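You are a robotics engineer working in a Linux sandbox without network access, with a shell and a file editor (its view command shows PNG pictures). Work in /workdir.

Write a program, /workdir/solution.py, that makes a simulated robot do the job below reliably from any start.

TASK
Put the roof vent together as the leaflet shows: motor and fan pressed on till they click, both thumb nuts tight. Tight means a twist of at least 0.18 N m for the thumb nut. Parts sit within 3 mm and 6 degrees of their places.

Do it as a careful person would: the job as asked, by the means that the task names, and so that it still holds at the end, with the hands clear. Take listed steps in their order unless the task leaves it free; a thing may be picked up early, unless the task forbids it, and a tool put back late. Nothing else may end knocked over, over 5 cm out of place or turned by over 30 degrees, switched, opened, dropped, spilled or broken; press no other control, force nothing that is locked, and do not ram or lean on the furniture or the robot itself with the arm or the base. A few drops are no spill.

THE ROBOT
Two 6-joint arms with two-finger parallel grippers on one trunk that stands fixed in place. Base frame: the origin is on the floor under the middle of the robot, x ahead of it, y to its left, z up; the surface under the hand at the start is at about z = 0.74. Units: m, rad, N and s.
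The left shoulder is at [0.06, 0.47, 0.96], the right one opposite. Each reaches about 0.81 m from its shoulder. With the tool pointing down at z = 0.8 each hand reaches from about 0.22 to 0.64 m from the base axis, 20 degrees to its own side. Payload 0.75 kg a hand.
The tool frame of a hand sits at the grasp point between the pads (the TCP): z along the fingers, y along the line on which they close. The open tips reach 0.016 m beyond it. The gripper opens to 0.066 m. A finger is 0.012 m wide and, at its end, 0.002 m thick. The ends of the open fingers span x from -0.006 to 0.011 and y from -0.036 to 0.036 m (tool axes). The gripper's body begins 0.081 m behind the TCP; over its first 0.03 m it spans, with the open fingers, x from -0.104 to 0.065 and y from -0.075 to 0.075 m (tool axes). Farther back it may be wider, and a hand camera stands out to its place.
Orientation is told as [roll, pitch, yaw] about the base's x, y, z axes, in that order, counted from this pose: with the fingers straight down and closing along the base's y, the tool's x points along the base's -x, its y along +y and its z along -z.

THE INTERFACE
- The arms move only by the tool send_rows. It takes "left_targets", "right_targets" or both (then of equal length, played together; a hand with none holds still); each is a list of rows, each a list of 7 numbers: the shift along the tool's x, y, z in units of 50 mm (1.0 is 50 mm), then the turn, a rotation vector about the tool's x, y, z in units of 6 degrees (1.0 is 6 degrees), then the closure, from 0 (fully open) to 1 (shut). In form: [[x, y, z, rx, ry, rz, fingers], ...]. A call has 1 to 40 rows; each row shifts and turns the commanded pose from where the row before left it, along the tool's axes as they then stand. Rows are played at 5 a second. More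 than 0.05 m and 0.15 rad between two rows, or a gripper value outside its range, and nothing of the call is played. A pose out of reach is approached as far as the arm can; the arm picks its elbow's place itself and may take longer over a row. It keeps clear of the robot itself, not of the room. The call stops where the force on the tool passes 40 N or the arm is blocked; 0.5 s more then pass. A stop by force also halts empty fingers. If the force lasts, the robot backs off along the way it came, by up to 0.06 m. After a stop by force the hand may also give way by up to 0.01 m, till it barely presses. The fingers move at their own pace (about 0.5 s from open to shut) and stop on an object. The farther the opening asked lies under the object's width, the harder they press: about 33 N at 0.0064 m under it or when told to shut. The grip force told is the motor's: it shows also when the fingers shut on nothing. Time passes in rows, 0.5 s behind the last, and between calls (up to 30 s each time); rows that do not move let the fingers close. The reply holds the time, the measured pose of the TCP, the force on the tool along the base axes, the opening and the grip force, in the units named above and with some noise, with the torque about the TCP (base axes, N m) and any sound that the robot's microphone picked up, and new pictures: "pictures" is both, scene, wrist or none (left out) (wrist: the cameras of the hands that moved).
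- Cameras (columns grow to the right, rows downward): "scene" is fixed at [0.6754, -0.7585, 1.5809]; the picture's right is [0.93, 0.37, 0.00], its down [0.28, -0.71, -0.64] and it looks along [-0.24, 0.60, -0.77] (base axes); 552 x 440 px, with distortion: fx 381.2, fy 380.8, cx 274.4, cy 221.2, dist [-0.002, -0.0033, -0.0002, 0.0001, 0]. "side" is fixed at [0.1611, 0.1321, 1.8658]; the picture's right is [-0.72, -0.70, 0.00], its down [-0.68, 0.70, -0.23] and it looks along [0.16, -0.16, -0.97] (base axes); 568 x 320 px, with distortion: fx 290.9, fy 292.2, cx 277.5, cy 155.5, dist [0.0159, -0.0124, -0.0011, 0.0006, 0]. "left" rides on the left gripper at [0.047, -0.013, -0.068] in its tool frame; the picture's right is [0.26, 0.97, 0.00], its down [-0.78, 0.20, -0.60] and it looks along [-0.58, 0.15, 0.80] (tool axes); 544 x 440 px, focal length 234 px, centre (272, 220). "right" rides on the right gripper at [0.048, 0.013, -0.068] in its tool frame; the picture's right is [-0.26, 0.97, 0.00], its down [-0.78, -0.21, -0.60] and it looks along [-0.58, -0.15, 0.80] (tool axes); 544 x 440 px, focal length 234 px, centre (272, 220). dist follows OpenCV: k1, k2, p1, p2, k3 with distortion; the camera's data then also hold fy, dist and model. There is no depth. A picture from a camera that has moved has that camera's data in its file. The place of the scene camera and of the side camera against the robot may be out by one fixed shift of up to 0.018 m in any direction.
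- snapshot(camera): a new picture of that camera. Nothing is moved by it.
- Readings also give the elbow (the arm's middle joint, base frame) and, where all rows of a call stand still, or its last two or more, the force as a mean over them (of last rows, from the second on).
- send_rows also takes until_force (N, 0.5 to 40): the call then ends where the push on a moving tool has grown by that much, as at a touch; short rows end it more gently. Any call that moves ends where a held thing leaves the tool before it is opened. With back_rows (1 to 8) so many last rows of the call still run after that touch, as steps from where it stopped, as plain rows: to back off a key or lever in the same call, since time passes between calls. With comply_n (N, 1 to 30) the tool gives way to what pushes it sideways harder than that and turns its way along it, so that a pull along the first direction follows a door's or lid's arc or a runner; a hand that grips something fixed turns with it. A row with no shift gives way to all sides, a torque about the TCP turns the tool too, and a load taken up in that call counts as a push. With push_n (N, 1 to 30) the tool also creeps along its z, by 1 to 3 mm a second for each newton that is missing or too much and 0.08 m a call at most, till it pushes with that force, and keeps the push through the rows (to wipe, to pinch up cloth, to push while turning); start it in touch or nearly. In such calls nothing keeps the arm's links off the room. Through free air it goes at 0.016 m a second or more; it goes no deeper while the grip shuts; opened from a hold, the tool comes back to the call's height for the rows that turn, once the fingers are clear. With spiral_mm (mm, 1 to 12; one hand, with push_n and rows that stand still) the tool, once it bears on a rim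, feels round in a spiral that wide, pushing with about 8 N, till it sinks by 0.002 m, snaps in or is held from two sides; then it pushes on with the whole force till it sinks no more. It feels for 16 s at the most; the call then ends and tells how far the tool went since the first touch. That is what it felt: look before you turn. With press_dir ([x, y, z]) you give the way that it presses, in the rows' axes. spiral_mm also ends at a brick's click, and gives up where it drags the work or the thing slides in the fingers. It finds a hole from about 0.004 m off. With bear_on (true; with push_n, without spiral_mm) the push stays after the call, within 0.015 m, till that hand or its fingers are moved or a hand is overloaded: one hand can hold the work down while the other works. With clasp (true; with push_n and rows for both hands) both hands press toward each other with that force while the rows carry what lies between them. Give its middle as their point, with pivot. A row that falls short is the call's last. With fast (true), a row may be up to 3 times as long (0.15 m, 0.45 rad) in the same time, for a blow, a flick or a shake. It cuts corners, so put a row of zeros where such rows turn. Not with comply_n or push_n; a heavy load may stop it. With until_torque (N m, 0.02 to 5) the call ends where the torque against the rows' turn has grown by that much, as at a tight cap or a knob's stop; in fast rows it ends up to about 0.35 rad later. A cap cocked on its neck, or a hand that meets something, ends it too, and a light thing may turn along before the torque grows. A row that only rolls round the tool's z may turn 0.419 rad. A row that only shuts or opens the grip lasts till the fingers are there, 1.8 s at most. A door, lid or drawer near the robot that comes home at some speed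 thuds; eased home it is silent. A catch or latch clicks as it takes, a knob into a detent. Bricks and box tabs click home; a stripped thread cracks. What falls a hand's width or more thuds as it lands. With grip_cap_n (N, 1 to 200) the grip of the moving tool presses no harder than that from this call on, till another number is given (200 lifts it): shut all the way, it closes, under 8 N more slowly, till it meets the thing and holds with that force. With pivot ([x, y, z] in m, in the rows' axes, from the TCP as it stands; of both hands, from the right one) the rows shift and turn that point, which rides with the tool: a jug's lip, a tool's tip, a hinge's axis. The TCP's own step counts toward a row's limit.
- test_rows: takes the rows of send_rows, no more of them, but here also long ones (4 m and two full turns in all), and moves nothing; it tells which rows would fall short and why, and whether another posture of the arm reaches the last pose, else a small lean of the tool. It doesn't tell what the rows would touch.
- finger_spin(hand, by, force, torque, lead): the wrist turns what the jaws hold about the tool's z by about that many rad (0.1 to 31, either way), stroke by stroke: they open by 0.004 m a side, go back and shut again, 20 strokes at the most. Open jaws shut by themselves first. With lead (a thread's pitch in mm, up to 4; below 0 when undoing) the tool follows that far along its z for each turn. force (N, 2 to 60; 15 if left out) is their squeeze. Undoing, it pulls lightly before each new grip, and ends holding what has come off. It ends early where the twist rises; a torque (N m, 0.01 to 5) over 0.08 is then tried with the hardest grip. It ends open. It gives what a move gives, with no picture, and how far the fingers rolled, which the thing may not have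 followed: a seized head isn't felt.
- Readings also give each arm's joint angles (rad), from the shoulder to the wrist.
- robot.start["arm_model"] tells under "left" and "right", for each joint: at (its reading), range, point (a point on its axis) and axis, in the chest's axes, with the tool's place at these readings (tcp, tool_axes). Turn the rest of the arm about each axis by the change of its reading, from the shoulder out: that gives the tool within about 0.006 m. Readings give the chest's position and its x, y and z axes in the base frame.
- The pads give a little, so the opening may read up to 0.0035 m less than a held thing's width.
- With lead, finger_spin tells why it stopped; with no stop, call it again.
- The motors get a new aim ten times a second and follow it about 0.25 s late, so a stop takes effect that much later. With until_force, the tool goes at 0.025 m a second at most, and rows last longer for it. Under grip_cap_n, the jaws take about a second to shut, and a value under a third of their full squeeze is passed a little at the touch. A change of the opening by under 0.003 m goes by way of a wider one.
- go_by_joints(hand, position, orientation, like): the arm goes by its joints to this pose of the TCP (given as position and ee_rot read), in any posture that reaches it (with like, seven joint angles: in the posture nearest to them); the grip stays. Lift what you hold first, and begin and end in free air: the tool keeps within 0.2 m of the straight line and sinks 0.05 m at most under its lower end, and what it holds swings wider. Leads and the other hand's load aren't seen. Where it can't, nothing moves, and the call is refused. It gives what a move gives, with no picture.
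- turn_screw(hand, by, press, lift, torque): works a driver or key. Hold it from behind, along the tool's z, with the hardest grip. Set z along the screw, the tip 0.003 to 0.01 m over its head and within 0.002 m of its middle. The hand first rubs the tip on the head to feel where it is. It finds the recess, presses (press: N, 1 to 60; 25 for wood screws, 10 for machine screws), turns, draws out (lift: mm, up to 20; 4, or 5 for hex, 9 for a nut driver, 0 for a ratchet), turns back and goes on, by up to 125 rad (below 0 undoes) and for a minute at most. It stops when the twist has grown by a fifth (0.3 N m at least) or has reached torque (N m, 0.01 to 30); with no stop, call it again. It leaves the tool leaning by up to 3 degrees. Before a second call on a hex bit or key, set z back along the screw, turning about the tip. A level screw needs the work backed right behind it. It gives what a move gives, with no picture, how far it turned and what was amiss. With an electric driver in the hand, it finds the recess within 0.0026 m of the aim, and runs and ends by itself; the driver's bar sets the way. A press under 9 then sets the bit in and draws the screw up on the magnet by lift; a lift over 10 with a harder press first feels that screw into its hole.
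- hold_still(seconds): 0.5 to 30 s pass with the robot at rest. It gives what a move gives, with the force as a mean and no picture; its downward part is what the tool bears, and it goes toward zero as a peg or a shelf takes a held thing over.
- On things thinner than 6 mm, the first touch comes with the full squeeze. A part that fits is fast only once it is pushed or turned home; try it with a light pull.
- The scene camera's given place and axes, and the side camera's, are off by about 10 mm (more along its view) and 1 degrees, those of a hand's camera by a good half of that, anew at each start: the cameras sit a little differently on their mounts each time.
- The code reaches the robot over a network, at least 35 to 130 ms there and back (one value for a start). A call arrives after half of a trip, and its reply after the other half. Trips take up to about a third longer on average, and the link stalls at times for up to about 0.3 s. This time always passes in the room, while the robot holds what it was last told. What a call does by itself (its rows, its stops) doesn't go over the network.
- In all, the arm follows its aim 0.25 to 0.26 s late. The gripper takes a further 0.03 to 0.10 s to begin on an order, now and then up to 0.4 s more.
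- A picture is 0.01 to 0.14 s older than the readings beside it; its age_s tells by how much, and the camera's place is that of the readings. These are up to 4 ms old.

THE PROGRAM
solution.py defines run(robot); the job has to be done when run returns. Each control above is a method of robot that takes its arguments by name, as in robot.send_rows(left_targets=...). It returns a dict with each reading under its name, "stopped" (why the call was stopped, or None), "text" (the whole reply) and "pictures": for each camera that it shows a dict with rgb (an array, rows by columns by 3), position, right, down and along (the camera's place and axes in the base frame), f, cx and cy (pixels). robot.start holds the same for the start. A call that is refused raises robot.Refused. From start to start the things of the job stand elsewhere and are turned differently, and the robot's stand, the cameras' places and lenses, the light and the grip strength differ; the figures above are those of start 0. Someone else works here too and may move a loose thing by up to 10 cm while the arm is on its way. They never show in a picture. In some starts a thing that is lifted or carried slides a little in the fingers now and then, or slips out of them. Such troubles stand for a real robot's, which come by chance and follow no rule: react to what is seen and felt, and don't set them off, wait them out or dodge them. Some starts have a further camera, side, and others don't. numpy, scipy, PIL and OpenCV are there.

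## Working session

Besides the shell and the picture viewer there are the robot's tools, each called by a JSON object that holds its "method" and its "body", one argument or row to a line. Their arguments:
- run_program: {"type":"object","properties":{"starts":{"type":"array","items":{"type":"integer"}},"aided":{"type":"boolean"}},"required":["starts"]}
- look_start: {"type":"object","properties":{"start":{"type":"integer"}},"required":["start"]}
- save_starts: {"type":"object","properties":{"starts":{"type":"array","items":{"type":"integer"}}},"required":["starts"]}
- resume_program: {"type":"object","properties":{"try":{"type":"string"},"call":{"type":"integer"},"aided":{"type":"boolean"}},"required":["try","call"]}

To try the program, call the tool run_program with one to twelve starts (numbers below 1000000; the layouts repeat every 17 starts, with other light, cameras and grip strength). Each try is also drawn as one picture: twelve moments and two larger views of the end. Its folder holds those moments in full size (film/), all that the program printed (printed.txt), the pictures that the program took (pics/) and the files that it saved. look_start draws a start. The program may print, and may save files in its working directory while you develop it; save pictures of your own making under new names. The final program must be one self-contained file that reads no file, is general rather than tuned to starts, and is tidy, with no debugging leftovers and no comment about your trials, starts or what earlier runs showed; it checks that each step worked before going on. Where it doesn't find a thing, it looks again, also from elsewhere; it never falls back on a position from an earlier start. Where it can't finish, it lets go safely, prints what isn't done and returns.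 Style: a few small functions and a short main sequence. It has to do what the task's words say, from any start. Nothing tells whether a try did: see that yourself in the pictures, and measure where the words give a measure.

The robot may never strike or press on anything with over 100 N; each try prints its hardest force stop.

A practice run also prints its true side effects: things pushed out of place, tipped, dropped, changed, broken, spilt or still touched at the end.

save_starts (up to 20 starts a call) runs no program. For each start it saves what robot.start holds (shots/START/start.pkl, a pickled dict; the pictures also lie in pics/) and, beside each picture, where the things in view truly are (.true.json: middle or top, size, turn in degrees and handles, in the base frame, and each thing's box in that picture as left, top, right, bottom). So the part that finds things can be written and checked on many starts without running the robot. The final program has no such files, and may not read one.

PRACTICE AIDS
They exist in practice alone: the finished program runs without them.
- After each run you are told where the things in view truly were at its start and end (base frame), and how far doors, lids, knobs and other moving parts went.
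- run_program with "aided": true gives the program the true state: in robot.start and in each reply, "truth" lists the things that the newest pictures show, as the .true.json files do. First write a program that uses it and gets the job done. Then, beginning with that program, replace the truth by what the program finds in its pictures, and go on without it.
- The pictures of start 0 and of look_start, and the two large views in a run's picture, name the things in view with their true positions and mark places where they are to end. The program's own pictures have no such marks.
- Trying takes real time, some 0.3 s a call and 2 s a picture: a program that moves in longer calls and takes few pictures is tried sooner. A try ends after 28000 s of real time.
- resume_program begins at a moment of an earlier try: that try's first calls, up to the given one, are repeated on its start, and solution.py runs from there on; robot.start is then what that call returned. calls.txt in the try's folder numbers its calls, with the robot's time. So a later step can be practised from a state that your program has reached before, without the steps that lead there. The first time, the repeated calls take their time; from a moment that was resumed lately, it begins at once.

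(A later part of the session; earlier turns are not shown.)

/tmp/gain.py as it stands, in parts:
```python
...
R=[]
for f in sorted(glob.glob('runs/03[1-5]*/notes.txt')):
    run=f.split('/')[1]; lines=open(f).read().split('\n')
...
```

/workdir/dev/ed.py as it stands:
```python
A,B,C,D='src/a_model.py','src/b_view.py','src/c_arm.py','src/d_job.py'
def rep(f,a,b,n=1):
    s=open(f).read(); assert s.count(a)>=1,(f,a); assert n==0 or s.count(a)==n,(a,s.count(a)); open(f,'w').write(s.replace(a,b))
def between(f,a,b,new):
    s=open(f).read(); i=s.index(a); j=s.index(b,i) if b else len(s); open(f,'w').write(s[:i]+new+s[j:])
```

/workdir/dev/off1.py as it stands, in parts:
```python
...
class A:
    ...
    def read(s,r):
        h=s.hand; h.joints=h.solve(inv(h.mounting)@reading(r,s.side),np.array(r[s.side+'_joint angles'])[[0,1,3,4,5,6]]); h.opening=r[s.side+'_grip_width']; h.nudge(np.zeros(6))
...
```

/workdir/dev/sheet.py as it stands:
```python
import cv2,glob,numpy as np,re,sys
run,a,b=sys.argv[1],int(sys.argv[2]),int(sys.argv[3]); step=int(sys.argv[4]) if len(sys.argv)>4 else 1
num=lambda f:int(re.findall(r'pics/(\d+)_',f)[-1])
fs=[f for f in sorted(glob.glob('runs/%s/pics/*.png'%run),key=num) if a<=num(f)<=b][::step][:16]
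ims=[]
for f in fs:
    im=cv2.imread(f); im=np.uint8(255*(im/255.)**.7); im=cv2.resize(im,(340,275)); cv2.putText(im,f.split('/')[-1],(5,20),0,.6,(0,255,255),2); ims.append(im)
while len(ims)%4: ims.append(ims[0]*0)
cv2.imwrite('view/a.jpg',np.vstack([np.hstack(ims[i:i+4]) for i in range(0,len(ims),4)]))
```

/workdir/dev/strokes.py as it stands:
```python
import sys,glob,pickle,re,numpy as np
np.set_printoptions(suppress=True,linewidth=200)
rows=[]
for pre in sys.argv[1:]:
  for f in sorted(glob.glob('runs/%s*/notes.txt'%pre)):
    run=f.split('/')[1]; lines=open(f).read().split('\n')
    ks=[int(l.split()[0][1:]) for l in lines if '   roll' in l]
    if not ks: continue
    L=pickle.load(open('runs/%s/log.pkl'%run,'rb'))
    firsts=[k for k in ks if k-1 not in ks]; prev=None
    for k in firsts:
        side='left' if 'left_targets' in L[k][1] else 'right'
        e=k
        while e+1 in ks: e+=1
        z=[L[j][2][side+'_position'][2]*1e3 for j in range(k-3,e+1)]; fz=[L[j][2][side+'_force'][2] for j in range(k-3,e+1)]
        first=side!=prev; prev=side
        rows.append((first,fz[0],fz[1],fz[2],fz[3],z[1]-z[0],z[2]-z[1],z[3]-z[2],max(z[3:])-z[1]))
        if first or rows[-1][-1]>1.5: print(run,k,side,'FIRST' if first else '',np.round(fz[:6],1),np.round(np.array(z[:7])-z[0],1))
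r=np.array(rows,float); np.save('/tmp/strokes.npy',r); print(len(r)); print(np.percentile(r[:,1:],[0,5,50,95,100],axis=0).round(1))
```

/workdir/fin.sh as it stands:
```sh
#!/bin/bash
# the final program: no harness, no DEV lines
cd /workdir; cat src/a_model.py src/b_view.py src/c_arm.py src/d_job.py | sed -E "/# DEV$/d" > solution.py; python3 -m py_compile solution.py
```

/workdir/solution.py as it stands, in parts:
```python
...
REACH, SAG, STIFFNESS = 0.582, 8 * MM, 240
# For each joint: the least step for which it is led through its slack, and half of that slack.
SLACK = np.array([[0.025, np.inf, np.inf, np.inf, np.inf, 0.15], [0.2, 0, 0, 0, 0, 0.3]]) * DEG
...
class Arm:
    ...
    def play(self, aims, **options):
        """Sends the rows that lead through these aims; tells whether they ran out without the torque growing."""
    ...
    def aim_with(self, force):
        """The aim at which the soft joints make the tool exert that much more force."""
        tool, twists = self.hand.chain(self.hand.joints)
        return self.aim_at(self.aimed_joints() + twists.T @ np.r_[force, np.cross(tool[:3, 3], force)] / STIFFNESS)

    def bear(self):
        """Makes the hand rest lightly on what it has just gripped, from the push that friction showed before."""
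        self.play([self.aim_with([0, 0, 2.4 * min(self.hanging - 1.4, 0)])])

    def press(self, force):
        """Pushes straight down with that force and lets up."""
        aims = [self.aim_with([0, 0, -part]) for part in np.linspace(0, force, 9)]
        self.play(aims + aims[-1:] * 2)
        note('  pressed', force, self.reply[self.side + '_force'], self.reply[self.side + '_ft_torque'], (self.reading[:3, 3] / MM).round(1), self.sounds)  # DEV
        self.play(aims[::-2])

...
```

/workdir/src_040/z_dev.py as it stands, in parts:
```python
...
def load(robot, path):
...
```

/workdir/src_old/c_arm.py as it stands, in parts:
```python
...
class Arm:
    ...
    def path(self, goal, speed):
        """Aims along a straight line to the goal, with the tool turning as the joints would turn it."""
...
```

{"method": "run_program", "body": {
  "starts": [218,221,223,222],
  "aided": true
}}

```text
start 218: the program ran to its end; ended at 1866 s after 1568 calls; force stops 0; side effects: none; picture: runs/043_start218/film.png
truly, at the start (base frame, m): vent base middle [0.474, 0.048, 0.794], turned -93.0 degrees; fly screen middle [0.484, 0.297, 0.749], turned -110.0 degrees; vent dome middle [0.465, -0.242, 0.765], turned -80.0 degrees; spacer middle [0.405, 0.196, 0.76], turned -86.0 degrees; spacer middle [0.316, -0.26, 0.76], turned 153.0 degrees; fan motor middle [0.291, -0.101, 0.76], turned 55.0 degrees; fan middle [0.361, 0.457, 0.753], turned 22.0 degrees; thumb nut middle [0.225, 0.1, 0.747], turned 134.0 degrees; thumb nut middle [0.333, -0.01, 0.747], turned 80.0 degrees
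truly, at the end (base frame, m): vent base middle [0.369, -0.017, 0.794], turned -100.0 degrees; fly screen middle [0.369, -0.017, 0.758], turned -179.0 degrees; vent dome middle [0.369, -0.017, 0.845], turned -100.0 degrees; spacer middle [0.383, 0.064, 0.81], turned -132.0 degrees; spacer middle [0.355, -0.098, 0.81], turned 177.0 degrees; fan motor middle [0.369, -0.017, 0.788], turned -99.0 degrees; fan middle [0.369, -0.019, 0.81], turned -97.0 degrees; thumb nut middle [0.355, -0.098, 0.842], turned -156.0 degrees; thumb nut middle [0.383, 0.064, 0.842], turned 44.0 degrees
Trouble with the motor: stopped in row 1 (right hand): the held thing left the tool; the commanded pose is now the measured one
The vent is put together.

start 221: the program ran to its end; ended at 1708 s after 1348 calls; force stops 0; side effects: none; picture: runs/043_start221/film.png
truly, at the start (base frame, m): vent base middle [0.505, 0.007, 0.794], turned -100.0 degrees; fly screen middle [0.498, 0.261, 0.749], turned 87.0 degrees; vent dome middle [0.492, -0.404, 0.765], turned -122.0 degrees; spacer middle [0.354, -0.146, 0.76], turned -21.0 degrees; spacer middle [0.302, -0.414, 0.76], turned -37.0 degrees; fan motor middle [0.372, 0.171, 0.76], turned -45.0 degrees; fan middle [0.343, 0.301, 0.753], turned 92.0 degrees; thumb nut middle [0.313, 0.023, 0.747], turned -31.0 degrees; thumb nut middle [0.299, -0.16, 0.747], turned 30.0 degrees
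truly, at the end (base frame, m): vent base middle [0.338, 0.016, 0.794], turned -104.0 degrees; fly screen middle [0.338, 0.016, 0.758], turned 54.0 degrees; vent dome middle [0.338, 0.017, 0.845], turned -105.0 degrees; spacer middle [0.358, 0.096, 0.81], turned 8.0 degrees; spacer middle [0.317, -0.063, 0.81], turned 7.0 degrees; fan middle [0.339, 0.018, 0.81], turned 65.0 degrees; thumb nut middle [0.358, 0.096, 0.842], turned -121.0 degrees; thumb nut middle [0.317, -0.063, 0.842], turned 55.0 degrees
Trouble with the motor: the motor is not where it was
The vent is put together.

start 223: the program ran to its end; ended at 1807 s after 1537 calls; force stops 0; side effects: none; picture: runs/043_start223/film.png
truly, at the start (base frame, m): vent base middle [0.474, 0.087, 0.794], turned 84.0 degrees; fly screen middle [0.496, 0.324, 0.749], turned -87.0 degrees; vent dome middle [0.544, -0.27, 0.765], turned 6.0 degrees; spacer middle [0.635, -0.077, 0.76], turned 35.0 degrees; spacer middle [0.34, -0.252, 0.76], turned -79.0 degrees; fan motor middle [0.273, 0.093, 0.76], turned -155.0 degrees; fan middle [0.345, 0.409, 0.753], turned -160.0 degrees; thumb nut middle [0.508, -0.069, 0.747], turned 5.0 degrees; thumb nut middle [0.343, -0.089, 0.747], turned 164.0 degrees
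truly, at the end (base frame, m): vent base middle [0.347, -0.013, 0.794], turned 92.0 degrees; fly screen middle [0.348, -0.014, 0.758], turned 166.0 degrees; vent dome middle [0.348, -0.014, 0.845], turned 92.0 degrees; spacer middle [0.345, 0.069, 0.81], turned 41.0 degrees; spacer middle [0.35, -0.095, 0.81], turned -41.0 degrees; fan motor middle [0.347, -0.013, 0.788], turned -115.0 degrees; fan middle [0.346, -0.012, 0.81], turned 146.0 degrees; thumb nut middle [0.345, 0.069, 0.842], turned -55.0 degrees; thumb nut middle [0.35, -0.095, 0.842], turned -137.0 degrees
The vent is put together.

start 222: the program ran to its end; ended at 2012 s after 1585 calls; force stops 0; side effects: none; picture: runs/043_start222/film.png
truly, at the start (base frame, m): vent base middle [0.535, -0.027, 0.794], turned -95.0 degrees; fly screen middle [0.44, 0.182, 0.749], turned -76.0 degrees; vent dome middle [0.665, -0.328, 0.765], turned -177.0 degrees; spacer middle [0.367, 0.083, 0.76], turned 94.0 degrees; spacer middle [0.388, -0.025, 0.76], turned 114.0 degrees; fan motor middle [0.305, -0.019, 0.76], turned 104.0 degrees; fan middle [0.584, 0.406, 0.753], turned -134.0 degrees; thumb nut middle [0.44, -0.219, 0.747], turned 55.0 degrees; thumb nut middle [0.373, -0.461, 0.747], turned -139.0 degrees
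truly, at the end (base frame, m): vent base middle [0.347, 0.006, 0.794], turned -101.0 degrees; fly screen middle [0.347, 0.005, 0.758], turned -84.0 degrees; vent dome middle [0.348, 0.007, 0.845], turned -101.0 degrees; fan motor middle [0.347, 0.006, 0.788], turned 100.0 degrees; fan middle [0.345, 0.006, 0.81], turned 172.0 degrees; thumb nut middle [0.363, 0.086, 0.842], turned 71.0 degrees; thumb nut middle [0.332, -0.075, 0.842], turned -112.0 degrees
The vent is put together.
```

```bash
cd /workdir; sed -i "s/runs\/03\[1-5\]\*/runs\/043*/" /tmp/gain.py; python3 /tmp/gain.py 2>&1 | tail -1; python3 dev/strokes.py 043 | tail -14; grep -h "stroke" runs/043_*/notes.txt | awk '$3>0.15 {print $1,$3,$4,$5}' | tr '\n' ';'; python3 - <<'E'
import glob,re,json,numpy as np
num=lambda f:int(re.findall(r'pics/(\d+)_',f)[-1])
for run in ('040_start218','040_start223'):
    out=[]
    for f in sorted(glob.glob('runs/%s/pics/*.json'%run),key=num):
        d=json.load(open(f)); p=d.get('position') or d.get('camera',{}).get('position')
        out.append((num(f),f.split('_')[-1][0],p))
    print(run,' '.join('%d%s:%d,%d,%d'%(k,s,p[0]*100,p[1]*100,p[2]*1000-740) for k,s,p in out if (900<k<1400)))
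E
```

```text
IndexError: index -1 is out of bounds for axis 0 with size 0
043_start218 1107 right FIRST [1.6 2.1 2.2 4.4 4.6 8.7] [ 0.  -0.2 -0.2 -0.5 -1.2 -1.4]
043_start218 1343 left FIRST [1.  4.3 0.7 1.  1.5 5.3] [ 0.  -0.2 -0.2 -0.3 -0.9 -1.1]
043_start221 894 left FIRST [ 0.1  2.6  7.9  2.8  9.4 10.9] [ 0.  -0.2 -0.2 -0.6 -1.1 -1.5]
043_start221 1119 right FIRST [1.5 4.4 4.5 2.  7.1 8.4] [ 0.  -0.6 -0.6 -0.8 -1.3 -1.8]
043_start222 1133 left FIRST [ 1.4  3.5  5.  -0.2  5.4  4.7] [ 0.  -0.2 -0.2 -0.3 -0.8 -1.2]
043_start222 1366 right FIRST [ 0.4 -0.4  6.   3.5  6.6  8.9] [ 0.   0.  -0.1 -0.4 -1.1 -1.5]
043_start223 1084 left FIRST [1.  4.5 5.5 1.8 8.2 4.5] [ 0.  -0.2 -0.2 -0.6 -1.1 -1.5]
043_start223 1297 right FIRST [1.  5.7 3.6 5.3 7.5 6.7] [ 0.  -0.3 -0.3 -0.6 -1.1 -1.4]
64
[[ 0.1 -0.4  0.7 -0.4 -1.3 -0.3 -0.7 -0.7]
 [ 0.4  1.   2.   0.3 -0.9 -0.1 -0.6 -0.6]
 [ 1.3  4.3  4.7  2.3 -0.2  0.  -0.3 -0.3]
 [ 2.2  7.6  7.9  6.1 -0.1  0.   0.   0. ]
 [ 6.6  8.7 10.   9.5  0.   0.1  0.   0.1]]
#1284 0.28 0.069 94.9;#1311 0.3 0.069 94.9;#1526 0.29 0.079 94.9;#1551 0.28 0.079 94.9;#1064 0.27 0.103 95.0;#1084 0.29 0.103 94.9;#1300 0.28 0.089 94.9;#1329 0.29 0.089 94.9;#1310 0.35 0.061 94.9;#1332 0.35 0.061 94.9;#1544 0.32 0.079 94.9;#1566 0.32 0.079 94.9;#1243 0.32 0.081 94.9;#1261 0.41 0.081 94.9;#1488 0.32 0.068 94.9;#1519 0.28 0.068 94.9;040_start218 917r:33,-3,251 919r:33,-3,241 922r:33,-3,226 925r:33,-3,221 945r:33,-3,259 947r:33,-3,245 949r:33,-3,228 952r:33,-3,222 978r:33,-3,259 980r:33,-3,244 983r:33,-3,225 1014r:43,-27,143 1021r:43,-27,130 1024r:43,-27,124 1043r:30,-28,356 1047r:32,-3,230 1050r:44,-27,180 1052r:44,-27,155 1058r:43,-27,139 1064r:44,-27,128 1067r:43,-27,122 1070r:43,-27,116 1072r:43,-27,116 1093r:32,-3,257 1095r:32,-3,244 1099r:32,-3,227 1133l:35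,-1,198 1137l:27,25,133 1139l:27,25,108 1146l:27,25,88 1150l:27,25,79 1153l:27,25,73 1157l:27,25,66 1159l:27,25,66 1182l:35,-1,224 1184l:35,-1,213 1188l:35,-1,188 1217l:33,10,221 1221l:29,27,156 1223l:29,27,131 1230l:29,27,112 1234l:29,27,102 1241l:29,27,90 1244l:29,27,89 1263l:33,10,242 1265l:33,10,237 1272l:33,10,219 1276l:33,10,210 1301r:40,-7,248 1303r:40,-7,228 1310r:40,-7,211 1314r:40,-7,200 1316r:40,-7,195 1319r:40,-7,190 1336r:40,-7,209 1340r:40,-7,201 1346r:40,-7,187 1362r:40,-7,204 1366r:40,-7,196 1370r:40,-7,187 1390r:40,-7,201 1394r:40,-7,194 1398r:40,-7,185
040_start223 905r:51,-22,135 912r:51,-23,125 916r:51,-23,115 918r:51,-23,115 937r:30,-3,257 939r:30,-3,243 945r:30,-3,229 949r:30,-3,222 977r:32,-12,219 981r:24,-15,151 983r:24,-15,128 989r:25,-14,111 995r:25,-15,97 1000r:24,-15,85 1002r:25,-15,85 1020r:32,-12,236 1022r:32,-12,229 1030r:32,-12,212 1034r:32,-12,203 1056r:29,2,201 1061r:48,-13,134 1063r:48,-13,110 1069r:49,-13,92 1073r:49,-12,83 1077r:48,-13,72 1079r:48,-13,72 1098r:29,2,218 1100r:29,2,208 1107r:29,2,193 1110r:29,2,184 1132r:29,2,213 1134r:28,1,191 1138r:29,1,180 1164r:28,1,209 1166r:28,2,205 1173r:29,2,189 1177r:29,2,181 1198r:28,1,202 1200r:28,2,198 1207r:28,2,185 1211r:28,2,177 1246r:48,-13,91 1249r:48,-13,81 1253r:49,-13,72 1278r:40,-13,289 1283r:28,2,199 1287r:48,-12,134 1289r:48,-12,109 1295r:49,-12,91 1299r:49,-12,84 1302r:49,-12,78 1306r:49,-12,70 1310r:49,-12,75 1328r:28,2,218 1330r:29,2,208 1338r:29,2,192 1363r:39,-7,237 1365r:39,-7,224 1372r:39,-7,207 1376r:39,-7,198 1381r:39,-7,186 1397r:39,-7,210
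```

```bash
cd /workdir; python3 dev/sheet.py 040_start218 900 1047; cp view/a.jpg view/b.jpg; python3 dev/sheet.py 040_start223 1077 1215
```

```text
(no output)
```

View /workdir/view/b.jpg

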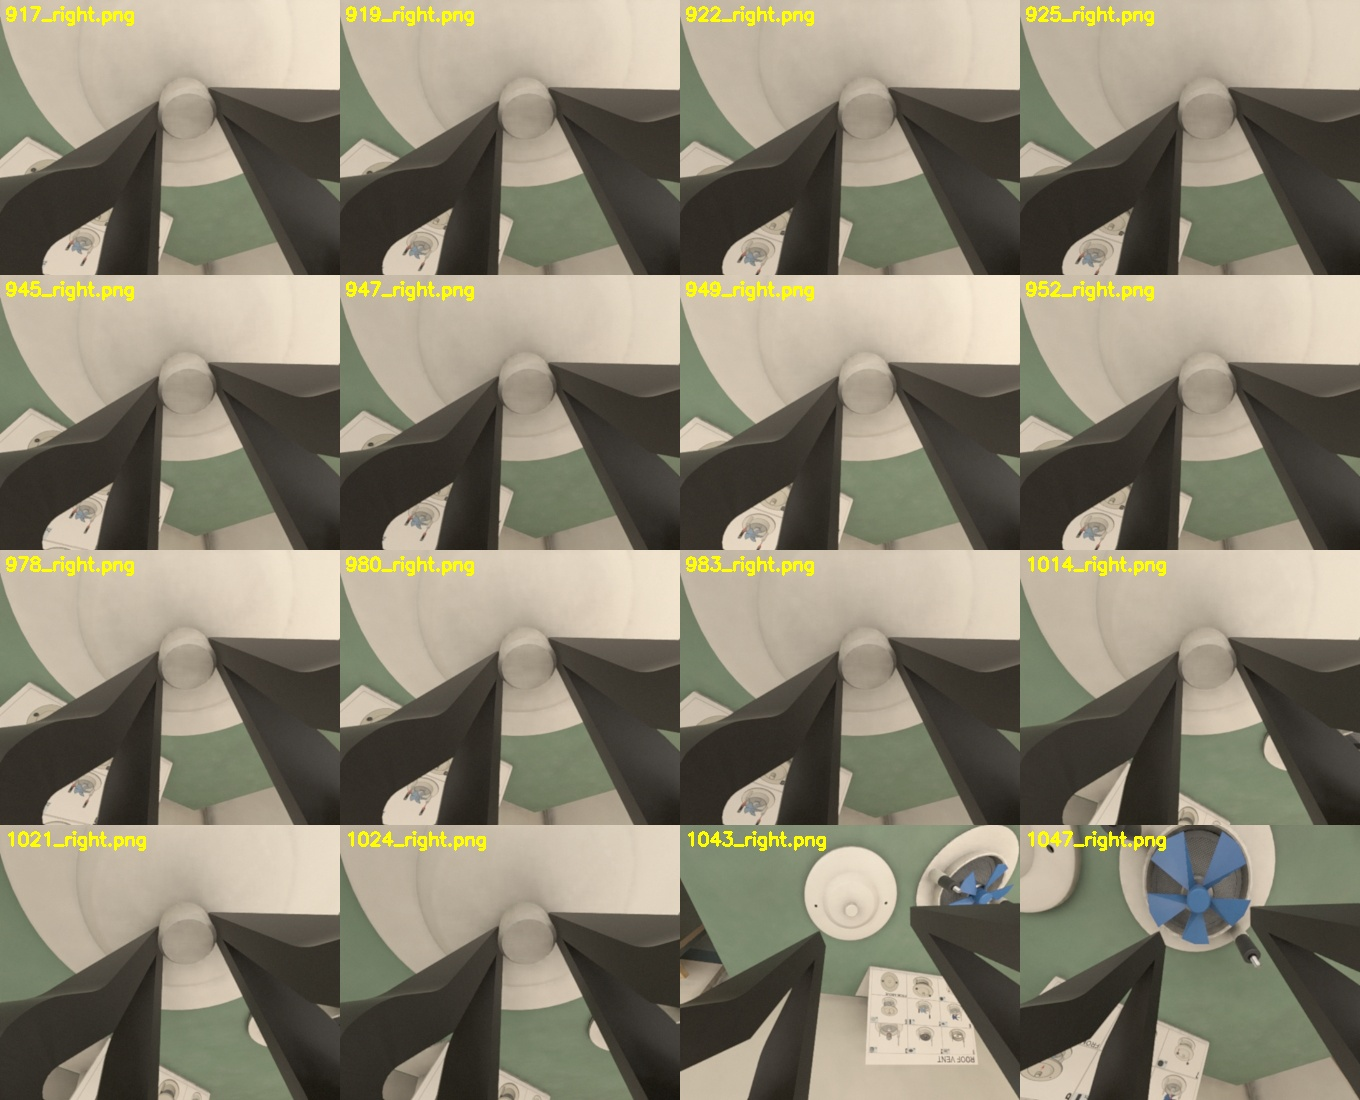

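View /workdir/view/a.jpg

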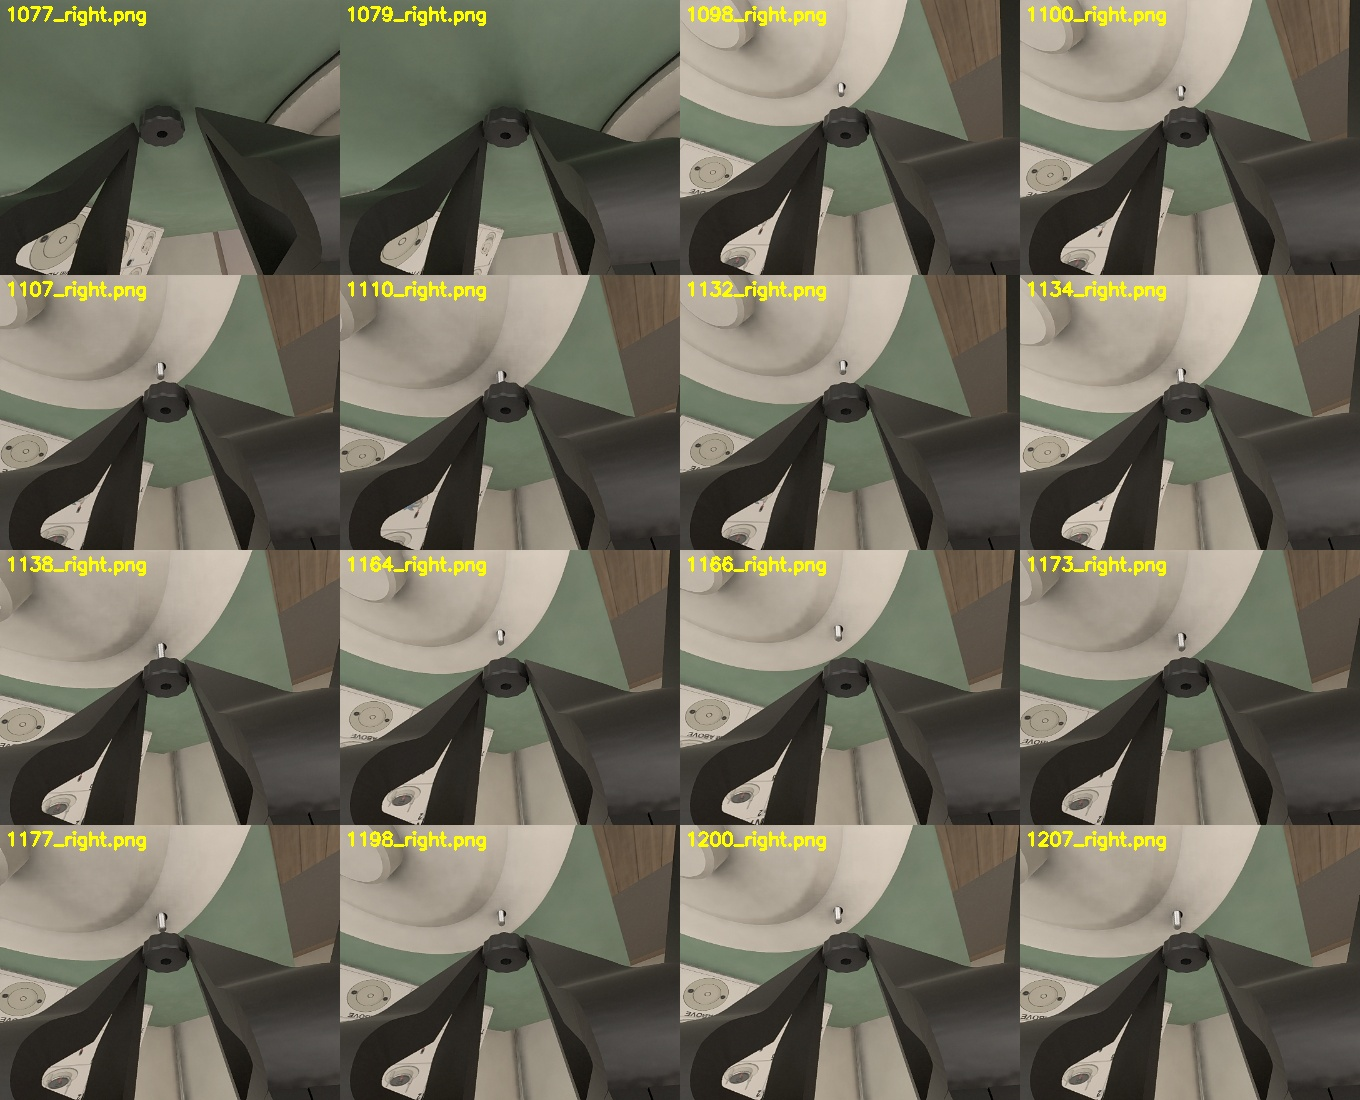

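```bash
cd /workdir; python3 - <<'E'
import sys; sys.path.insert(0,'dev')
from ed import *
between(C,"    def bear(self):","    def press(self, force):",'''    def bear(self):
        """Makes the hand rest lightly on what it has just gripped, also if only friction kept it from rising."""
        self.play([self.aim_with([0, 0, min(self.hanging - SINKING, 0) / SHOWN])])

''')
rep(C,"# For each joint: the least step","""# The push that is read in free air after a way down (N), and the share of the joints' friction that shows in it.
SINKING, SHOWN = 1.4, 0.42
# For each joint: the least step""")
E
./fin.sh; awk 'length>120' solution.py | wc -l; rm -rf src_044; cp -r src src_044; cp solution.py final_044.py; python3 - <<'E'
import ast,re,collections
s=open('/workdir/solution.py').read(); t=ast.parse(s)
names=[n.name for n in ast.walk(t) if isinstance(n,(ast.FunctionDef,ast.ClassDef))]+[x.id for n in t.body if isinstance(n,ast.Assign) for tg in n.targets for x in ast.walk(tg) if isinstance(x,ast.Name)]
print([n for n in names if len(re.findall(r'\b%s\b'%n,s))<2])
attrs=set(re.findall(r'self\.(\w+)',s)); print([a for a in attrs if len(re.findall(r'\b%s\b'%a,s))<2])
E
```

```text
0
['run']
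[]
```

{"method": "run_program", "body": {
  "starts": [228,229,230,231,232,233,234,235,236,237,238,239]
}}

```text
start 228: the program ran to its end; ended at 1879 s after 1671 calls; force stops 0; side effects: none; picture: runs/044_start228/film.png
truly, at the start (base frame, m): vent base middle [0.412, -0.005, 0.794], turned 93.0 degrees; fly screen middle [0.458, 0.279, 0.749], turned -171.0 degrees; vent dome middle [0.425, -0.25, 0.765], turned 97.0 degrees; spacer middle [0.552, 0.025, 0.76], turned 143.0 degrees; spacer middle [0.28, 0.043, 0.76], turned -25.0 degrees; fan motor middle [0.325, 0.177, 0.76], turned -152.0 degrees; fan middle [0.303, 0.366, 0.753], turned 143.0 degrees; thumb nut middle [0.318, -0.408, 0.747], turned -33.0 degrees; thumb nut middle [0.224, -0.214, 0.747], turned 95.0 degrees
truly, at the end (base frame, m): vent base middle [0.345, 0.001, 0.794], turned 75.0 degrees; vent dome middle [0.344, 0.0, 0.845], turned 75.0 degrees; spacer middle [0.324, -0.078, 0.81], turned 146.0 degrees; spacer middle [0.365, 0.08, 0.81], turned -49.0 degrees; fan motor middle [0.345, 0.001, 0.788], turned 148.0 degrees; fan middle [0.344, 0.003, 0.81], turned 103.0 degrees; thumb nut middle [0.324, -0.078, 0.842], turned -24.0 degrees; thumb nut middle [0.365, 0.08, 0.842], turned 152.0 degrees
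The vent is put together.

start 229: the program ran to its end; ended at 2056 s after 1744 calls; force stops 0; side effects: none; picture: runs/044_start229/film.png
truly, at the start (base frame, m): vent base middle [0.549, -0.025, 0.794], turned 174.0 degrees; fly screen middle [0.599, 0.168, 0.749], turned -102.0 degrees; vent dome middle [0.495, -0.469, 0.765], turned -79.0 degrees; spacer middle [0.318, 0.081, 0.76], turned -71.0 degrees; spacer middle [0.297, 0.138, 0.76], turned 93.0 degrees; fan motor middle [0.372, 0.13, 0.76], turned 157.0 degrees; fan middle [0.418, 0.247, 0.753], turned 30.0 degrees; thumb nut middle [0.428, -0.177, 0.747], turned 36.0 degrees; thumb nut middle [0.44, -0.3, 0.747], turned 62.0 degrees
truly, at the end (base frame, m): vent base middle [0.304, -0.038, 0.794], turned 122.0 degrees; fly screen middle [0.305, -0.038, 0.758], turned -54.0 degrees; vent dome middle [0.305, -0.038, 0.845], turned -58.0 degrees; spacer middle [0.26, 0.031, 0.81], turned -80.0 degrees; spacer middle [0.348, -0.107, 0.81], turned 79.0 degrees; fan motor middle [0.304, -0.038, 0.788], turned 103.0 degrees; fan middle [0.306, -0.038, 0.81], turned -2.0 degrees; thumb nut middle [0.26, 0.031, 0.842], turned -172.0 degrees; thumb nut middle [0.348, -0.107, 0.842], turned 99.0 degrees
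Trouble with the motor: the motor is not where it was
The vent is put together.

start 230: the program ran to its end; ended at 1768 s after 1471 calls; force stops 0; side effects: none; picture: runs/044_start230/film.png
truly, at the start (base frame, m): vent base middle [0.471, 0.001, 0.794], turned -115.0 degrees; fly screen middle [0.557, 0.252, 0.749], turned 93.0 degrees; vent dome middle [0.556, -0.353, 0.765], turned -29.0 degrees; spacer middle [0.435, -0.17, 0.76], turned -90.0 degrees; spacer middle [0.308, -0.049, 0.76], turned -176.0 degrees; fan motor middle [0.284, 0.007, 0.76], turned 159.0 degrees; fan middle [0.4, 0.253, 0.753], turned 20.0 degrees; thumb nut middle [0.33, -0.312, 0.747], turned -55.0 degrees; thumb nut middle [0.364, -0.251, 0.747], turned -175.0 degrees
truly, at the end (base frame, m): vent base middle [0.373, 0.01, 0.794], turned -82.0 degrees; fly screen middle [0.374, 0.01, 0.758], turned 140.0 degrees; vent dome middle [0.375, 0.009, 0.845], turned 98.0 degrees; spacer middle [0.362, 0.09, 0.81], turned -51.0 degrees; spacer middle [0.385, -0.072, 0.81], turned -157.0 degrees; fan motor middle [0.373, 0.01, 0.788], turned -91.0 degrees; fan middle [0.375, 0.01, 0.81], turned -2.0 degrees; thumb nut middle [0.385, -0.071, 0.842], turned -42.0 degrees; thumb nut middle [0.362, 0.091, 0.842], turned -130.0 degrees
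Trouble with the motor: stopped in row 7 (left hand): the held thing left the tool; the commanded pose is now the measured one
Trouble with the motor: the motor is not where it was
The vent is put together.

start 231: the program ran to its end; ended at 2007 s after 1650 calls; force stops 0; side effects: none; picture: runs/044_start231/film.png
truly, at the start (base frame, m): vent base middle [0.442, -0.016, 0.794], turned 174.0 degrees; fly screen middle [0.617, 0.282, 0.749], turned -95.0 degrees; vent dome middle [0.392, -0.39, 0.765], turned 10.0 degrees; spacer middle [0.418, -0.228, 0.76], turned 50.0 degrees; spacer middle [0.275, 0.052, 0.76], turned 173.0 degrees; fan motor middle [0.446, 0.19, 0.76], turned 143.0 degrees; fan middle [0.351, 0.319, 0.753], turned -138.0 degrees; thumb nut middle [0.328, -0.228, 0.747], turned -179.0 degrees; thumb nut middle [0.283, -0.15, 0.747], turned -28.0 degrees; leaflet middle [0.746, -0.08, 0.873], turned -71.0 degrees
truly, at the end (base frame, m): vent base middle [0.323, -0.025, 0.794], turned 103.0 degrees; fly screen middle [0.323, -0.025, 0.758], turned 155.0 degrees; vent dome middle [0.323, -0.024, 0.845], turned 102.0 degrees; spacer middle [0.341, -0.105, 0.81], turned 105.0 degrees; spacer middle [0.304, 0.055, 0.81], turned -176.0 degrees; fan middle [0.321, -0.025, 0.81], turned -180.0 degrees; thumb nut middle [0.341, -0.105, 0.842], turned -163.0 degrees; thumb nut middle [0.305, 0.055, 0.842], turned -81.0 degrees
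The vent is put together.

start 232: the program ran to its end; ended at 2268 s after 1807 calls; force stops 0; side effects: none; picture: runs/044_start232/film.png
truly, at the start (base frame, m): vent base middle [0.575, 0.073, 0.794], turned 12.0 degrees; fly screen middle [0.657, 0.317, 0.749], turned 57.0 degrees; vent dome middle [0.562, -0.259, 0.765], turned 112.0 degrees; spacer middle [0.304, -0.288, 0.76], turned 74.0 degrees; spacer middle [0.375, -0.047, 0.76], turned 119.0 degrees; fan motor middle [0.387, 0.039, 0.76], turned 59.0 degrees; fan middle [0.375, 0.263, 0.753], turned -98.0 degrees; thumb nut middle [0.421, -0.494, 0.747], turned -23.0 degrees; thumb nut middle [0.44, -0.082, 0.747], turned 142.0 degrees
truly, at the end (base frame, m): vent base middle [0.321, 0.026, 0.794], turned 58.0 degrees; fly screen middle [0.321, 0.026, 0.758], turned 59.0 degrees; vent dome middle [0.32, 0.026, 0.845], turned -123.0 degrees; spacer middle [0.277, -0.044, 0.81], turned 103.0 degrees; spacer middle [0.364, 0.094, 0.81], turned 157.0 degrees; fan motor middle [0.321, 0.026, 0.788], turned 115.0 degrees; fan middle [0.32, 0.024, 0.81], turned -120.0 degrees; thumb nut middle [0.277, -0.044, 0.842], turned 13.0 degrees; thumb nut middle [0.365, 0.095, 0.842], turned 165.0 degrees
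Trouble with the nut: the hand did not get round the nut
The vent is put together.

start 233: the program ran to its end; ended at 2065 s after 1639 calls; force stops 0; side effects: none; picture: runs/044_start233/film.png
truly, at the start (base frame, m): vent base middle [0.517, 0.182, 0.794], turned -178.0 degrees; fly screen middle [0.612, 0.391, 0.749], turned -90.0 degrees; vent dome middle [0.537, -0.092, 0.765], turned -167.0 degrees; spacer middle [0.376, 0.106, 0.76], turned -18.0 degrees; spacer middle [0.358, -0.268, 0.76], turned -129.0 degrees; fan motor middle [0.489, 0.365, 0.76], turned -39.0 degrees; fan middle [0.369, 0.368, 0.753], turned -93.0 degrees; thumb nut middle [0.312, 0.043, 0.747], turned -90.0 degrees; thumb nut middle [0.326, -0.027, 0.747], turned -94.0 degrees
truly, at the end (base frame, m): vent base middle [0.375, -0.009, 0.794], turned -124.0 degrees; fly screen middle [0.375, -0.008, 0.758], turned -77.0 degrees; vent dome middle [0.375, -0.009, 0.845], turned -123.0 degrees; spacer middle [0.329, -0.077, 0.81], turned -95.0 degrees; fan motor middle [0.375, -0.009, 0.788], turned -49.0 degrees; fan middle [0.374, -0.01, 0.81], turned -131.0 degrees; thumb nut middle [0.42, 0.06, 0.842], turned -146.0 degrees; thumb nut middle [0.329, -0.077, 0.842], turned -45.0 degrees
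The vent is put together.

start 234: the program ran to its end; ended at 2112 s after 1652 calls; force stops 0; side effects: none; picture: runs/044_start234/film.png
truly, at the start (base frame, m): vent base middle [0.528, -0.044, 0.794], turned -176.0 degrees; fly screen middle [0.552, 0.225, 0.749], turned -89.0 degrees; vent dome middle [0.553, -0.355, 0.765], turned 135.0 degrees; spacer middle [0.279, -0.114, 0.76], turned -105.0 degrees; spacer middle [0.383, 0.08, 0.76], turned 27.0 degrees; fan motor middle [0.304, 0.125, 0.76], turned 53.0 degrees; fan middle [0.366, 0.292, 0.753], turned 59.0 degrees; thumb nut middle [0.299, -0.252, 0.747], turned -123.0 degrees; thumb nut middle [0.382, 0.025, 0.747], turned -91.0 degrees
truly, at the end (base frame, m): vent base middle [0.33, 0.017, 0.794], turned -112.0 degrees; fly screen middle [0.331, 0.017, 0.758], turned -72.0 degrees; vent dome middle [0.331, 0.018, 0.845], turned 68.0 degrees; spacer middle [0.3, -0.059, 0.81], turned -86.0 degrees; spacer middle [0.361, 0.093, 0.81], turned -16.0 degrees; fan motor middle [0.33, 0.017, 0.788], turned 112.0 degrees; fan middle [0.332, 0.018, 0.81], turned 34.0 degrees; thumb nut middle [0.299, -0.059, 0.842], turned -126.0 degrees; thumb nut middle [0.361, 0.093, 0.842], turned -5.0 degrees
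The vent is put together.

start 235: the program ran to its end; ended at 1139 s after 1041 calls; force stops 1, the hardest at 40 N; side effects: none; picture: runs/044_start235/film.png
truly, at the start (base frame, m): vent base middle [0.474, 0.048, 0.794], turned -93.0 degrees; fly screen middle [0.484, 0.297, 0.749], turned -110.0 degrees; vent dome middle [0.465, -0.242, 0.765], turned -80.0 degrees; spacer middle [0.405, 0.196, 0.76], turned -86.0 degrees; spacer middle [0.316, -0.26, 0.76], turned 153.0 degrees; fan motor middle [0.291, -0.101, 0.76], turned 55.0 degrees; fan middle [0.361, 0.457, 0.753], turned 22.0 degrees; thumb nut middle [0.225, 0.1, 0.747], turned 134.0 degrees; thumb nut middle [0.333, -0.01, 0.747], turned 80.0 degrees; leaflet middle [0.759, 0.093, 0.873], turned -89.0 degrees
truly, at the end (base frame, m): vent base middle [0.366, -0.017, 0.794], turned -97.0 degrees; fly screen middle [0.365, -0.018, 0.758], turned -177.0 degrees; vent dome middle [0.465, -0.242, 0.765], turned -80.0 degrees; spacer middle [0.405, 0.196, 0.76], turned -86.0 degrees; spacer middle [0.316, -0.26, 0.76], turned 153.0 degrees; fan motor middle [0.366, -0.017, 0.787], turned -37.0 degrees; fan middle [0.365, -0.019, 0.81], turned -108.0 degrees; thumb nut middle [0.292, 0.18, 0.747], turned 59.0 degrees; thumb nut middle [0.29, 0.262, 0.747], turned 110.0 degrees
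Trouble with the fan: the fan did not click
Trouble with the fan: the fan did not click
Trouble with the fan: stopped in row 11 (right hand): the force on the tool passed its limit at 40 N (the readings are from after the stop); the commanded pose is now the measured one
Trouble with the fan: the fan did not click
Trouble with the fan: the fan did not click
Trouble with the fan: the fan did not click
Stopped: the fan did not click
Not done: fit the fan, fit the spacer, fit the spacer, fit the dome, fit the nut, fit the nut, tighten a nut, tighten a nut

start 236: the program ran to its end; ended at 1650 s after 1313 calls; force stops 0; side effects: none; picture: runs/044_start236/film.png
truly, at the start (base frame, m): vent base middle [0.438, -0.012, 0.794], turned 79.0 degrees; fly screen middle [0.564, 0.31, 0.749], turned 163.0 degrees; vent dome middle [0.465, -0.31, 0.765], turned -177.0 degrees; spacer middle [0.437, 0.141, 0.76], turned -160.0 degrees; spacer middle [0.286, -0.067, 0.76], turned -109.0 degrees; fan motor middle [0.376, 0.18, 0.76], turned 35.0 degrees; fan middle [0.326, 0.343, 0.753], turned -165.0 degrees; thumb nut middle [0.274, -0.13, 0.747], turned -147.0 degrees; thumb nut middle [0.315, -0.347, 0.747], turned 131.0 degrees
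truly, at the end (base frame, m): vent base middle [0.38, 0.021, 0.794], turned 99.0 degrees; fly screen middle [0.381, 0.022, 0.758], turned -159.0 degrees; vent dome middle [0.38, 0.022, 0.845], turned -81.0 degrees; spacer middle [0.367, 0.102, 0.81], turned -147.0 degrees; spacer middle [0.393, -0.059, 0.81], turned -77.0 degrees; fan motor middle [0.38, 0.021, 0.788], turned 8.0 degrees; fan middle [0.379, 0.022, 0.81], turned 164.0 degrees; thumb nut middle [0.367, 0.102, 0.842], turned 173.0 degrees; thumb nut middle [0.393, -0.06, 0.842], turned 142.0 degrees
The vent is put together.

start 237: the program ran to its end; ended at 1876 s after 1544 calls; force stops 0; side effects: none; picture: runs/044_start237/film.png
truly, at the start (base frame, m): vent base middle [0.518, -0.03, 0.794], turned -94.0 degrees; fly screen middle [0.52, 0.2, 0.749], turned -46.0 degrees; vent dome middle [0.661, -0.312, 0.765], turned 154.0 degrees; spacer middle [0.365, -0.032, 0.76], turned -107.0 degrees; spacer middle [0.346, -0.229, 0.76], turned -173.0 degrees; fan motor middle [0.322, 0.015, 0.76], turned 174.0 degrees; fan middle [0.552, 0.426, 0.753], turned -154.0 degrees; thumb nut middle [0.366, -0.122, 0.747], turned 157.0 degrees; thumb nut middle [0.401, -0.182, 0.747], turned -79.0 degrees
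truly, at the end (base frame, m): vent base middle [0.364, 0.014, 0.794], turned -89.0 degrees; fly screen middle [0.364, 0.014, 0.758], turned -31.0 degrees; vent dome middle [0.364, 0.014, 0.845], turned -89.0 degrees; spacer middle [0.365, -0.068, 0.81], turned -85.0 degrees; spacer middle [0.363, 0.096, 0.81], turned -109.0 degrees; fan motor middle [0.364, 0.014, 0.788], turned 145.0 degrees; fan middle [0.363, 0.015, 0.81], turned 151.0 degrees; thumb nut middle [0.363, 0.096, 0.842], turned -120.0 degrees; thumb nut middle [0.366, -0.068, 0.842], turned -67.0 degrees
The vent is put together.

start 238: the program ran to its end; ended at 1798 s after 1470 calls; force stops 0; side effects: none; picture: runs/044_start238/film.png
truly, at the start (base frame, m): vent base middle [0.505, 0.007, 0.794], turned -100.0 degrees; fly screen middle [0.498, 0.261, 0.749], turned 87.0 degrees; vent dome middle [0.492, -0.404, 0.765], turned -122.0 degrees; spacer middle [0.354, -0.146, 0.76], turned -21.0 degrees; spacer middle [0.302, -0.414, 0.76], turned -37.0 degrees; fan motor middle [0.372, 0.171, 0.76], turned -45.0 degrees; fan middle [0.343, 0.301, 0.753], turned 92.0 degrees; thumb nut middle [0.313, 0.023, 0.747], turned -31.0 degrees; thumb nut middle [0.299, -0.16, 0.747], turned 30.0 degrees
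truly, at the end (base frame, m): vent base middle [0.36, 0.009, 0.794], turned -87.0 degrees; fly screen middle [0.361, 0.009, 0.758], turned 99.0 degrees; vent dome middle [0.36, 0.009, 0.845], turned -87.0 degrees; spacer middle [0.357, 0.091, 0.81], turned 22.0 degrees; spacer middle [0.364, -0.073, 0.81], turned 29.0 degrees; fan motor middle [0.36, 0.009, 0.788], turned 15.0 degrees; fan middle [0.361, 0.011, 0.81], turned 65.0 degrees; thumb nut middle [0.357, 0.091, 0.842], turned -127.0 degrees; thumb nut middle [0.364, -0.073, 0.842], turned 91.0 degrees
The vent is put together.

start 239: the program ran to its end; ended at 2018 s after 1595 calls; force stops 0; side effects: none; picture: runs/044_start239/film.png
truly, at the start (base frame, m): vent base middle [0.535, -0.027, 0.794], turned -95.0 degrees; fly screen middle [0.44, 0.182, 0.749], turned -76.0 degrees; vent dome middle [0.665, -0.328, 0.765], turned -177.0 degrees; spacer middle [0.367, 0.083, 0.76], turned 94.0 degrees; spacer middle [0.388, -0.025, 0.76], turned 114.0 degrees; fan motor middle [0.305, -0.019, 0.76], turned 104.0 degrees; fan middle [0.584, 0.406, 0.753], turned -134.0 degrees; thumb nut middle [0.44, -0.219, 0.747], turned 55.0 degrees; thumb nut middle [0.373, -0.461, 0.747], turned -139.0 degrees
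truly, at the end (base frame, m): vent base middle [0.353, -0.016, 0.794], turned -89.0 degrees; fly screen middle [0.353, -0.016, 0.758], turned -78.0 degrees; vent dome middle [0.353, -0.017, 0.845], turned -88.0 degrees; spacer middle [0.351, 0.065, 0.81], turned 79.0 degrees; spacer middle [0.354, -0.098, 0.81], turned 141.0 degrees; fan motor middle [0.353, -0.016, 0.788], turned 84.0 degrees; fan middle [0.351, -0.016, 0.81], turned 173.0 degrees; thumb nut middle [0.351, 0.066, 0.842], turned 59.0 degrees; thumb nut middle [0.354, -0.098, 0.842], turned -114.0 degrees
The vent is put together.
```

```bash
cd /workdir; cat > dev/pics.py <<'E'
import glob,re,json,sys
num=lambda f:int(re.findall(r'pics/(\d+)_',f)[-1])
run,a,b=sys.argv[1],int(sys.argv[2]),int(sys.argv[3]); out=[]
for f in sorted(glob.glob('runs/%s/pics/*.json'%run),key=num):
    d=json.load(open(f)); p=d.get('position') or d.get('camera',{}).get('position')
    out.append((num(f),f.split('_')[-1][0],p))
print(run,' '.join('%d%s:%d,%d,%d'%(k,s,p[0]*100,p[1]*100,p[2]*1000-740) for k,s,p in out if (a<k<b)))
E
python3 dev/pics.py 044_start235 380 760; cat runs/044_start235/pics/$(ls runs/044_start235/pics | grep json | sort -n | tail -1); awk '{printf "%s:%.1f%s ", $1,$2-p,($4=="send_rows"?"":$4); p=$2} END {print ""}' runs/044_start235/calls.txt | tr ' ' '\n' | sed -n 430,640p | tr '\n' ' '
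```

```text
044_start235 391l:29,13,345 397l:35,4,150 401l:43,30,158 403l:43,30,135 409l:43,30,118 414l:43,30,107 418l:43,30,99 421l:43,30,94 423l:43,30,94 442l:35,3,178 444l:35,3,165 450l:35,3,151 454l:35,3,143 487r:32,-1,152 491r:29,-22,160 493r:29,-22,134 500r:29,-21,117 504r:29,-21,106 510r:29,-22,95 512r:29,-22,95 534r:31,-1,179 536r:31,-1,163 542r:31,-1,148 546r:31,-1,139 571l:39,3,188 575l:31,44,169 577l:31,44,142 585l:31,44,122 590l:31,44,110 595l:31,44,99 600l:31,44,99 619l:39,3,210 621l:39,3,196 628l:39,3,182 631l:39,3,173 670r:26,-12,350 675r:32,-3,186 677r:32,-3,204 679r:32,-3,187 685r:33,-3,173 688r:33,-3,165 695r:33,-3,154 697r:33,-3,153 708r:32,-3,196 710r:33,-3,197 716r:33,-3,180 756r:26,-12,343
{"position": [0.3279, -0.0422, 0.9157], "right": [-0.6747, 0.7371, -0.0379], "down": [0.5774, 0.5591, 0.595], "along": [0.4598, 0.3796, -0.8028], "f": 233.9, "cx": 272.0, "cy": 220.0, "age_s": 0.03}430:0.8 431:0.8 432:0.8 433:0.8 434:0.8 435:0.8 436:0.8 437:0.8 438:0.1test_rows 439:0.1test_rows 440:1.0 441:4.4 442:3.2 443:1.0 444:0.8 445:1.4 446:4.0 447:1.0 448:0.8 449:0.9 450:0.8 451:0.9 452:0.8 453:0.8 454:0.8 455:0.8 456:0.8 457:0.8 458:0.9 459:0.8 460:0.8 461:0.8 462:1.0 463:0.8 464:0.8 465:0.8 466:0.8 467:1.3 468:0.8 469:1.1 470:0.8 471:0.8 472:0.8 473:0.8 474:0.8 475:0.8 476:0.8 477:0.8 478:1.2 479:0.8 480:0.8 481:1.2 482:1.4 483:1.0 484:2.0 485:1.0 486:1.5 487:0.8 488:0.7 489:0.8 490:1.3 491:0.8 492:1.4 493:0.8 494:0.8 495:0.8 496:0.8 497:0.8 498:1.3 499:0.8 500:0.8 501:0.8 502:1.3 503:0.8 504:0.8 505:0.8 506:0.8 507:0.8 508:0.8 509:0.8 510:1.2 511:0.8 512:0.8 513:0.8 514:0.8 515:0.8 516:1.0 517:0.8 518:0.8 519:0.1test_rows 520:0.1test_rows 521:1.2 522:3.2 523:6.0 524:0.8 525:0.8 526:1.3 527:5.8 528:1.0 529:0.8 530:1.0 531:0.8 532:1.1 533:0.8 534:0.8 535:0.8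 536:0.8 537:0.8 538:0.8 539:1.0 540:0.8 541:0.8 542:0.8 543:0.7 544:1.1 545:0.8 546:0.8 547:0.8 548:0.8 549:1.0 550:0.8 551:0.8 552:1.2 553:0.8 554:1.2 555:0.8 556:0.8 557:0.8 558:0.8 559:0.8 560:2.0 561:0.8 562:1.4 563:1.0 564:1.9 565:0.8 566:0.8 567:1.2 568:2.4 569:0.8 570:0.8 571:0.8 572:1.4 573:0.8 574:1.4 575:0.8 576:0.8 577:0.8 578:0.9 579:0.8 580:0.9 581:1.3 582:0.8 583:0.8 584:1.4 585:0.8 586:0.8 587:0.8 588:0.8 589:0.8 590:0.8 591:0.8 592:2.9 593:1.6 594:2.8 595:1.6 596:2.8 597:1.6 598:2.8 599:1.6 600:2.8 601:1.6 602:2.8 603:1.6 604:2.8 605:1.6 606:2.8 607:1.6 608:1.0 609:0.8 610:0.8 611:0.8 612:0.8 613:0.8 614:0.8 615:0.8 616:0.8 617:0.8 618:6.2 619:3.0 620:0.8 621:1.8test_rows 622:0.1test_rows 623:1.7 624:0.8 625:0.8 626:1.4 627:0.8 628:1.0 629:0.7 630:1.1 631:0.8 632:0.8 633:0.7 634:0.9 635:0.7 636:1.0 637:0.9 638:0.8 639:0.9 640:0.8 
```

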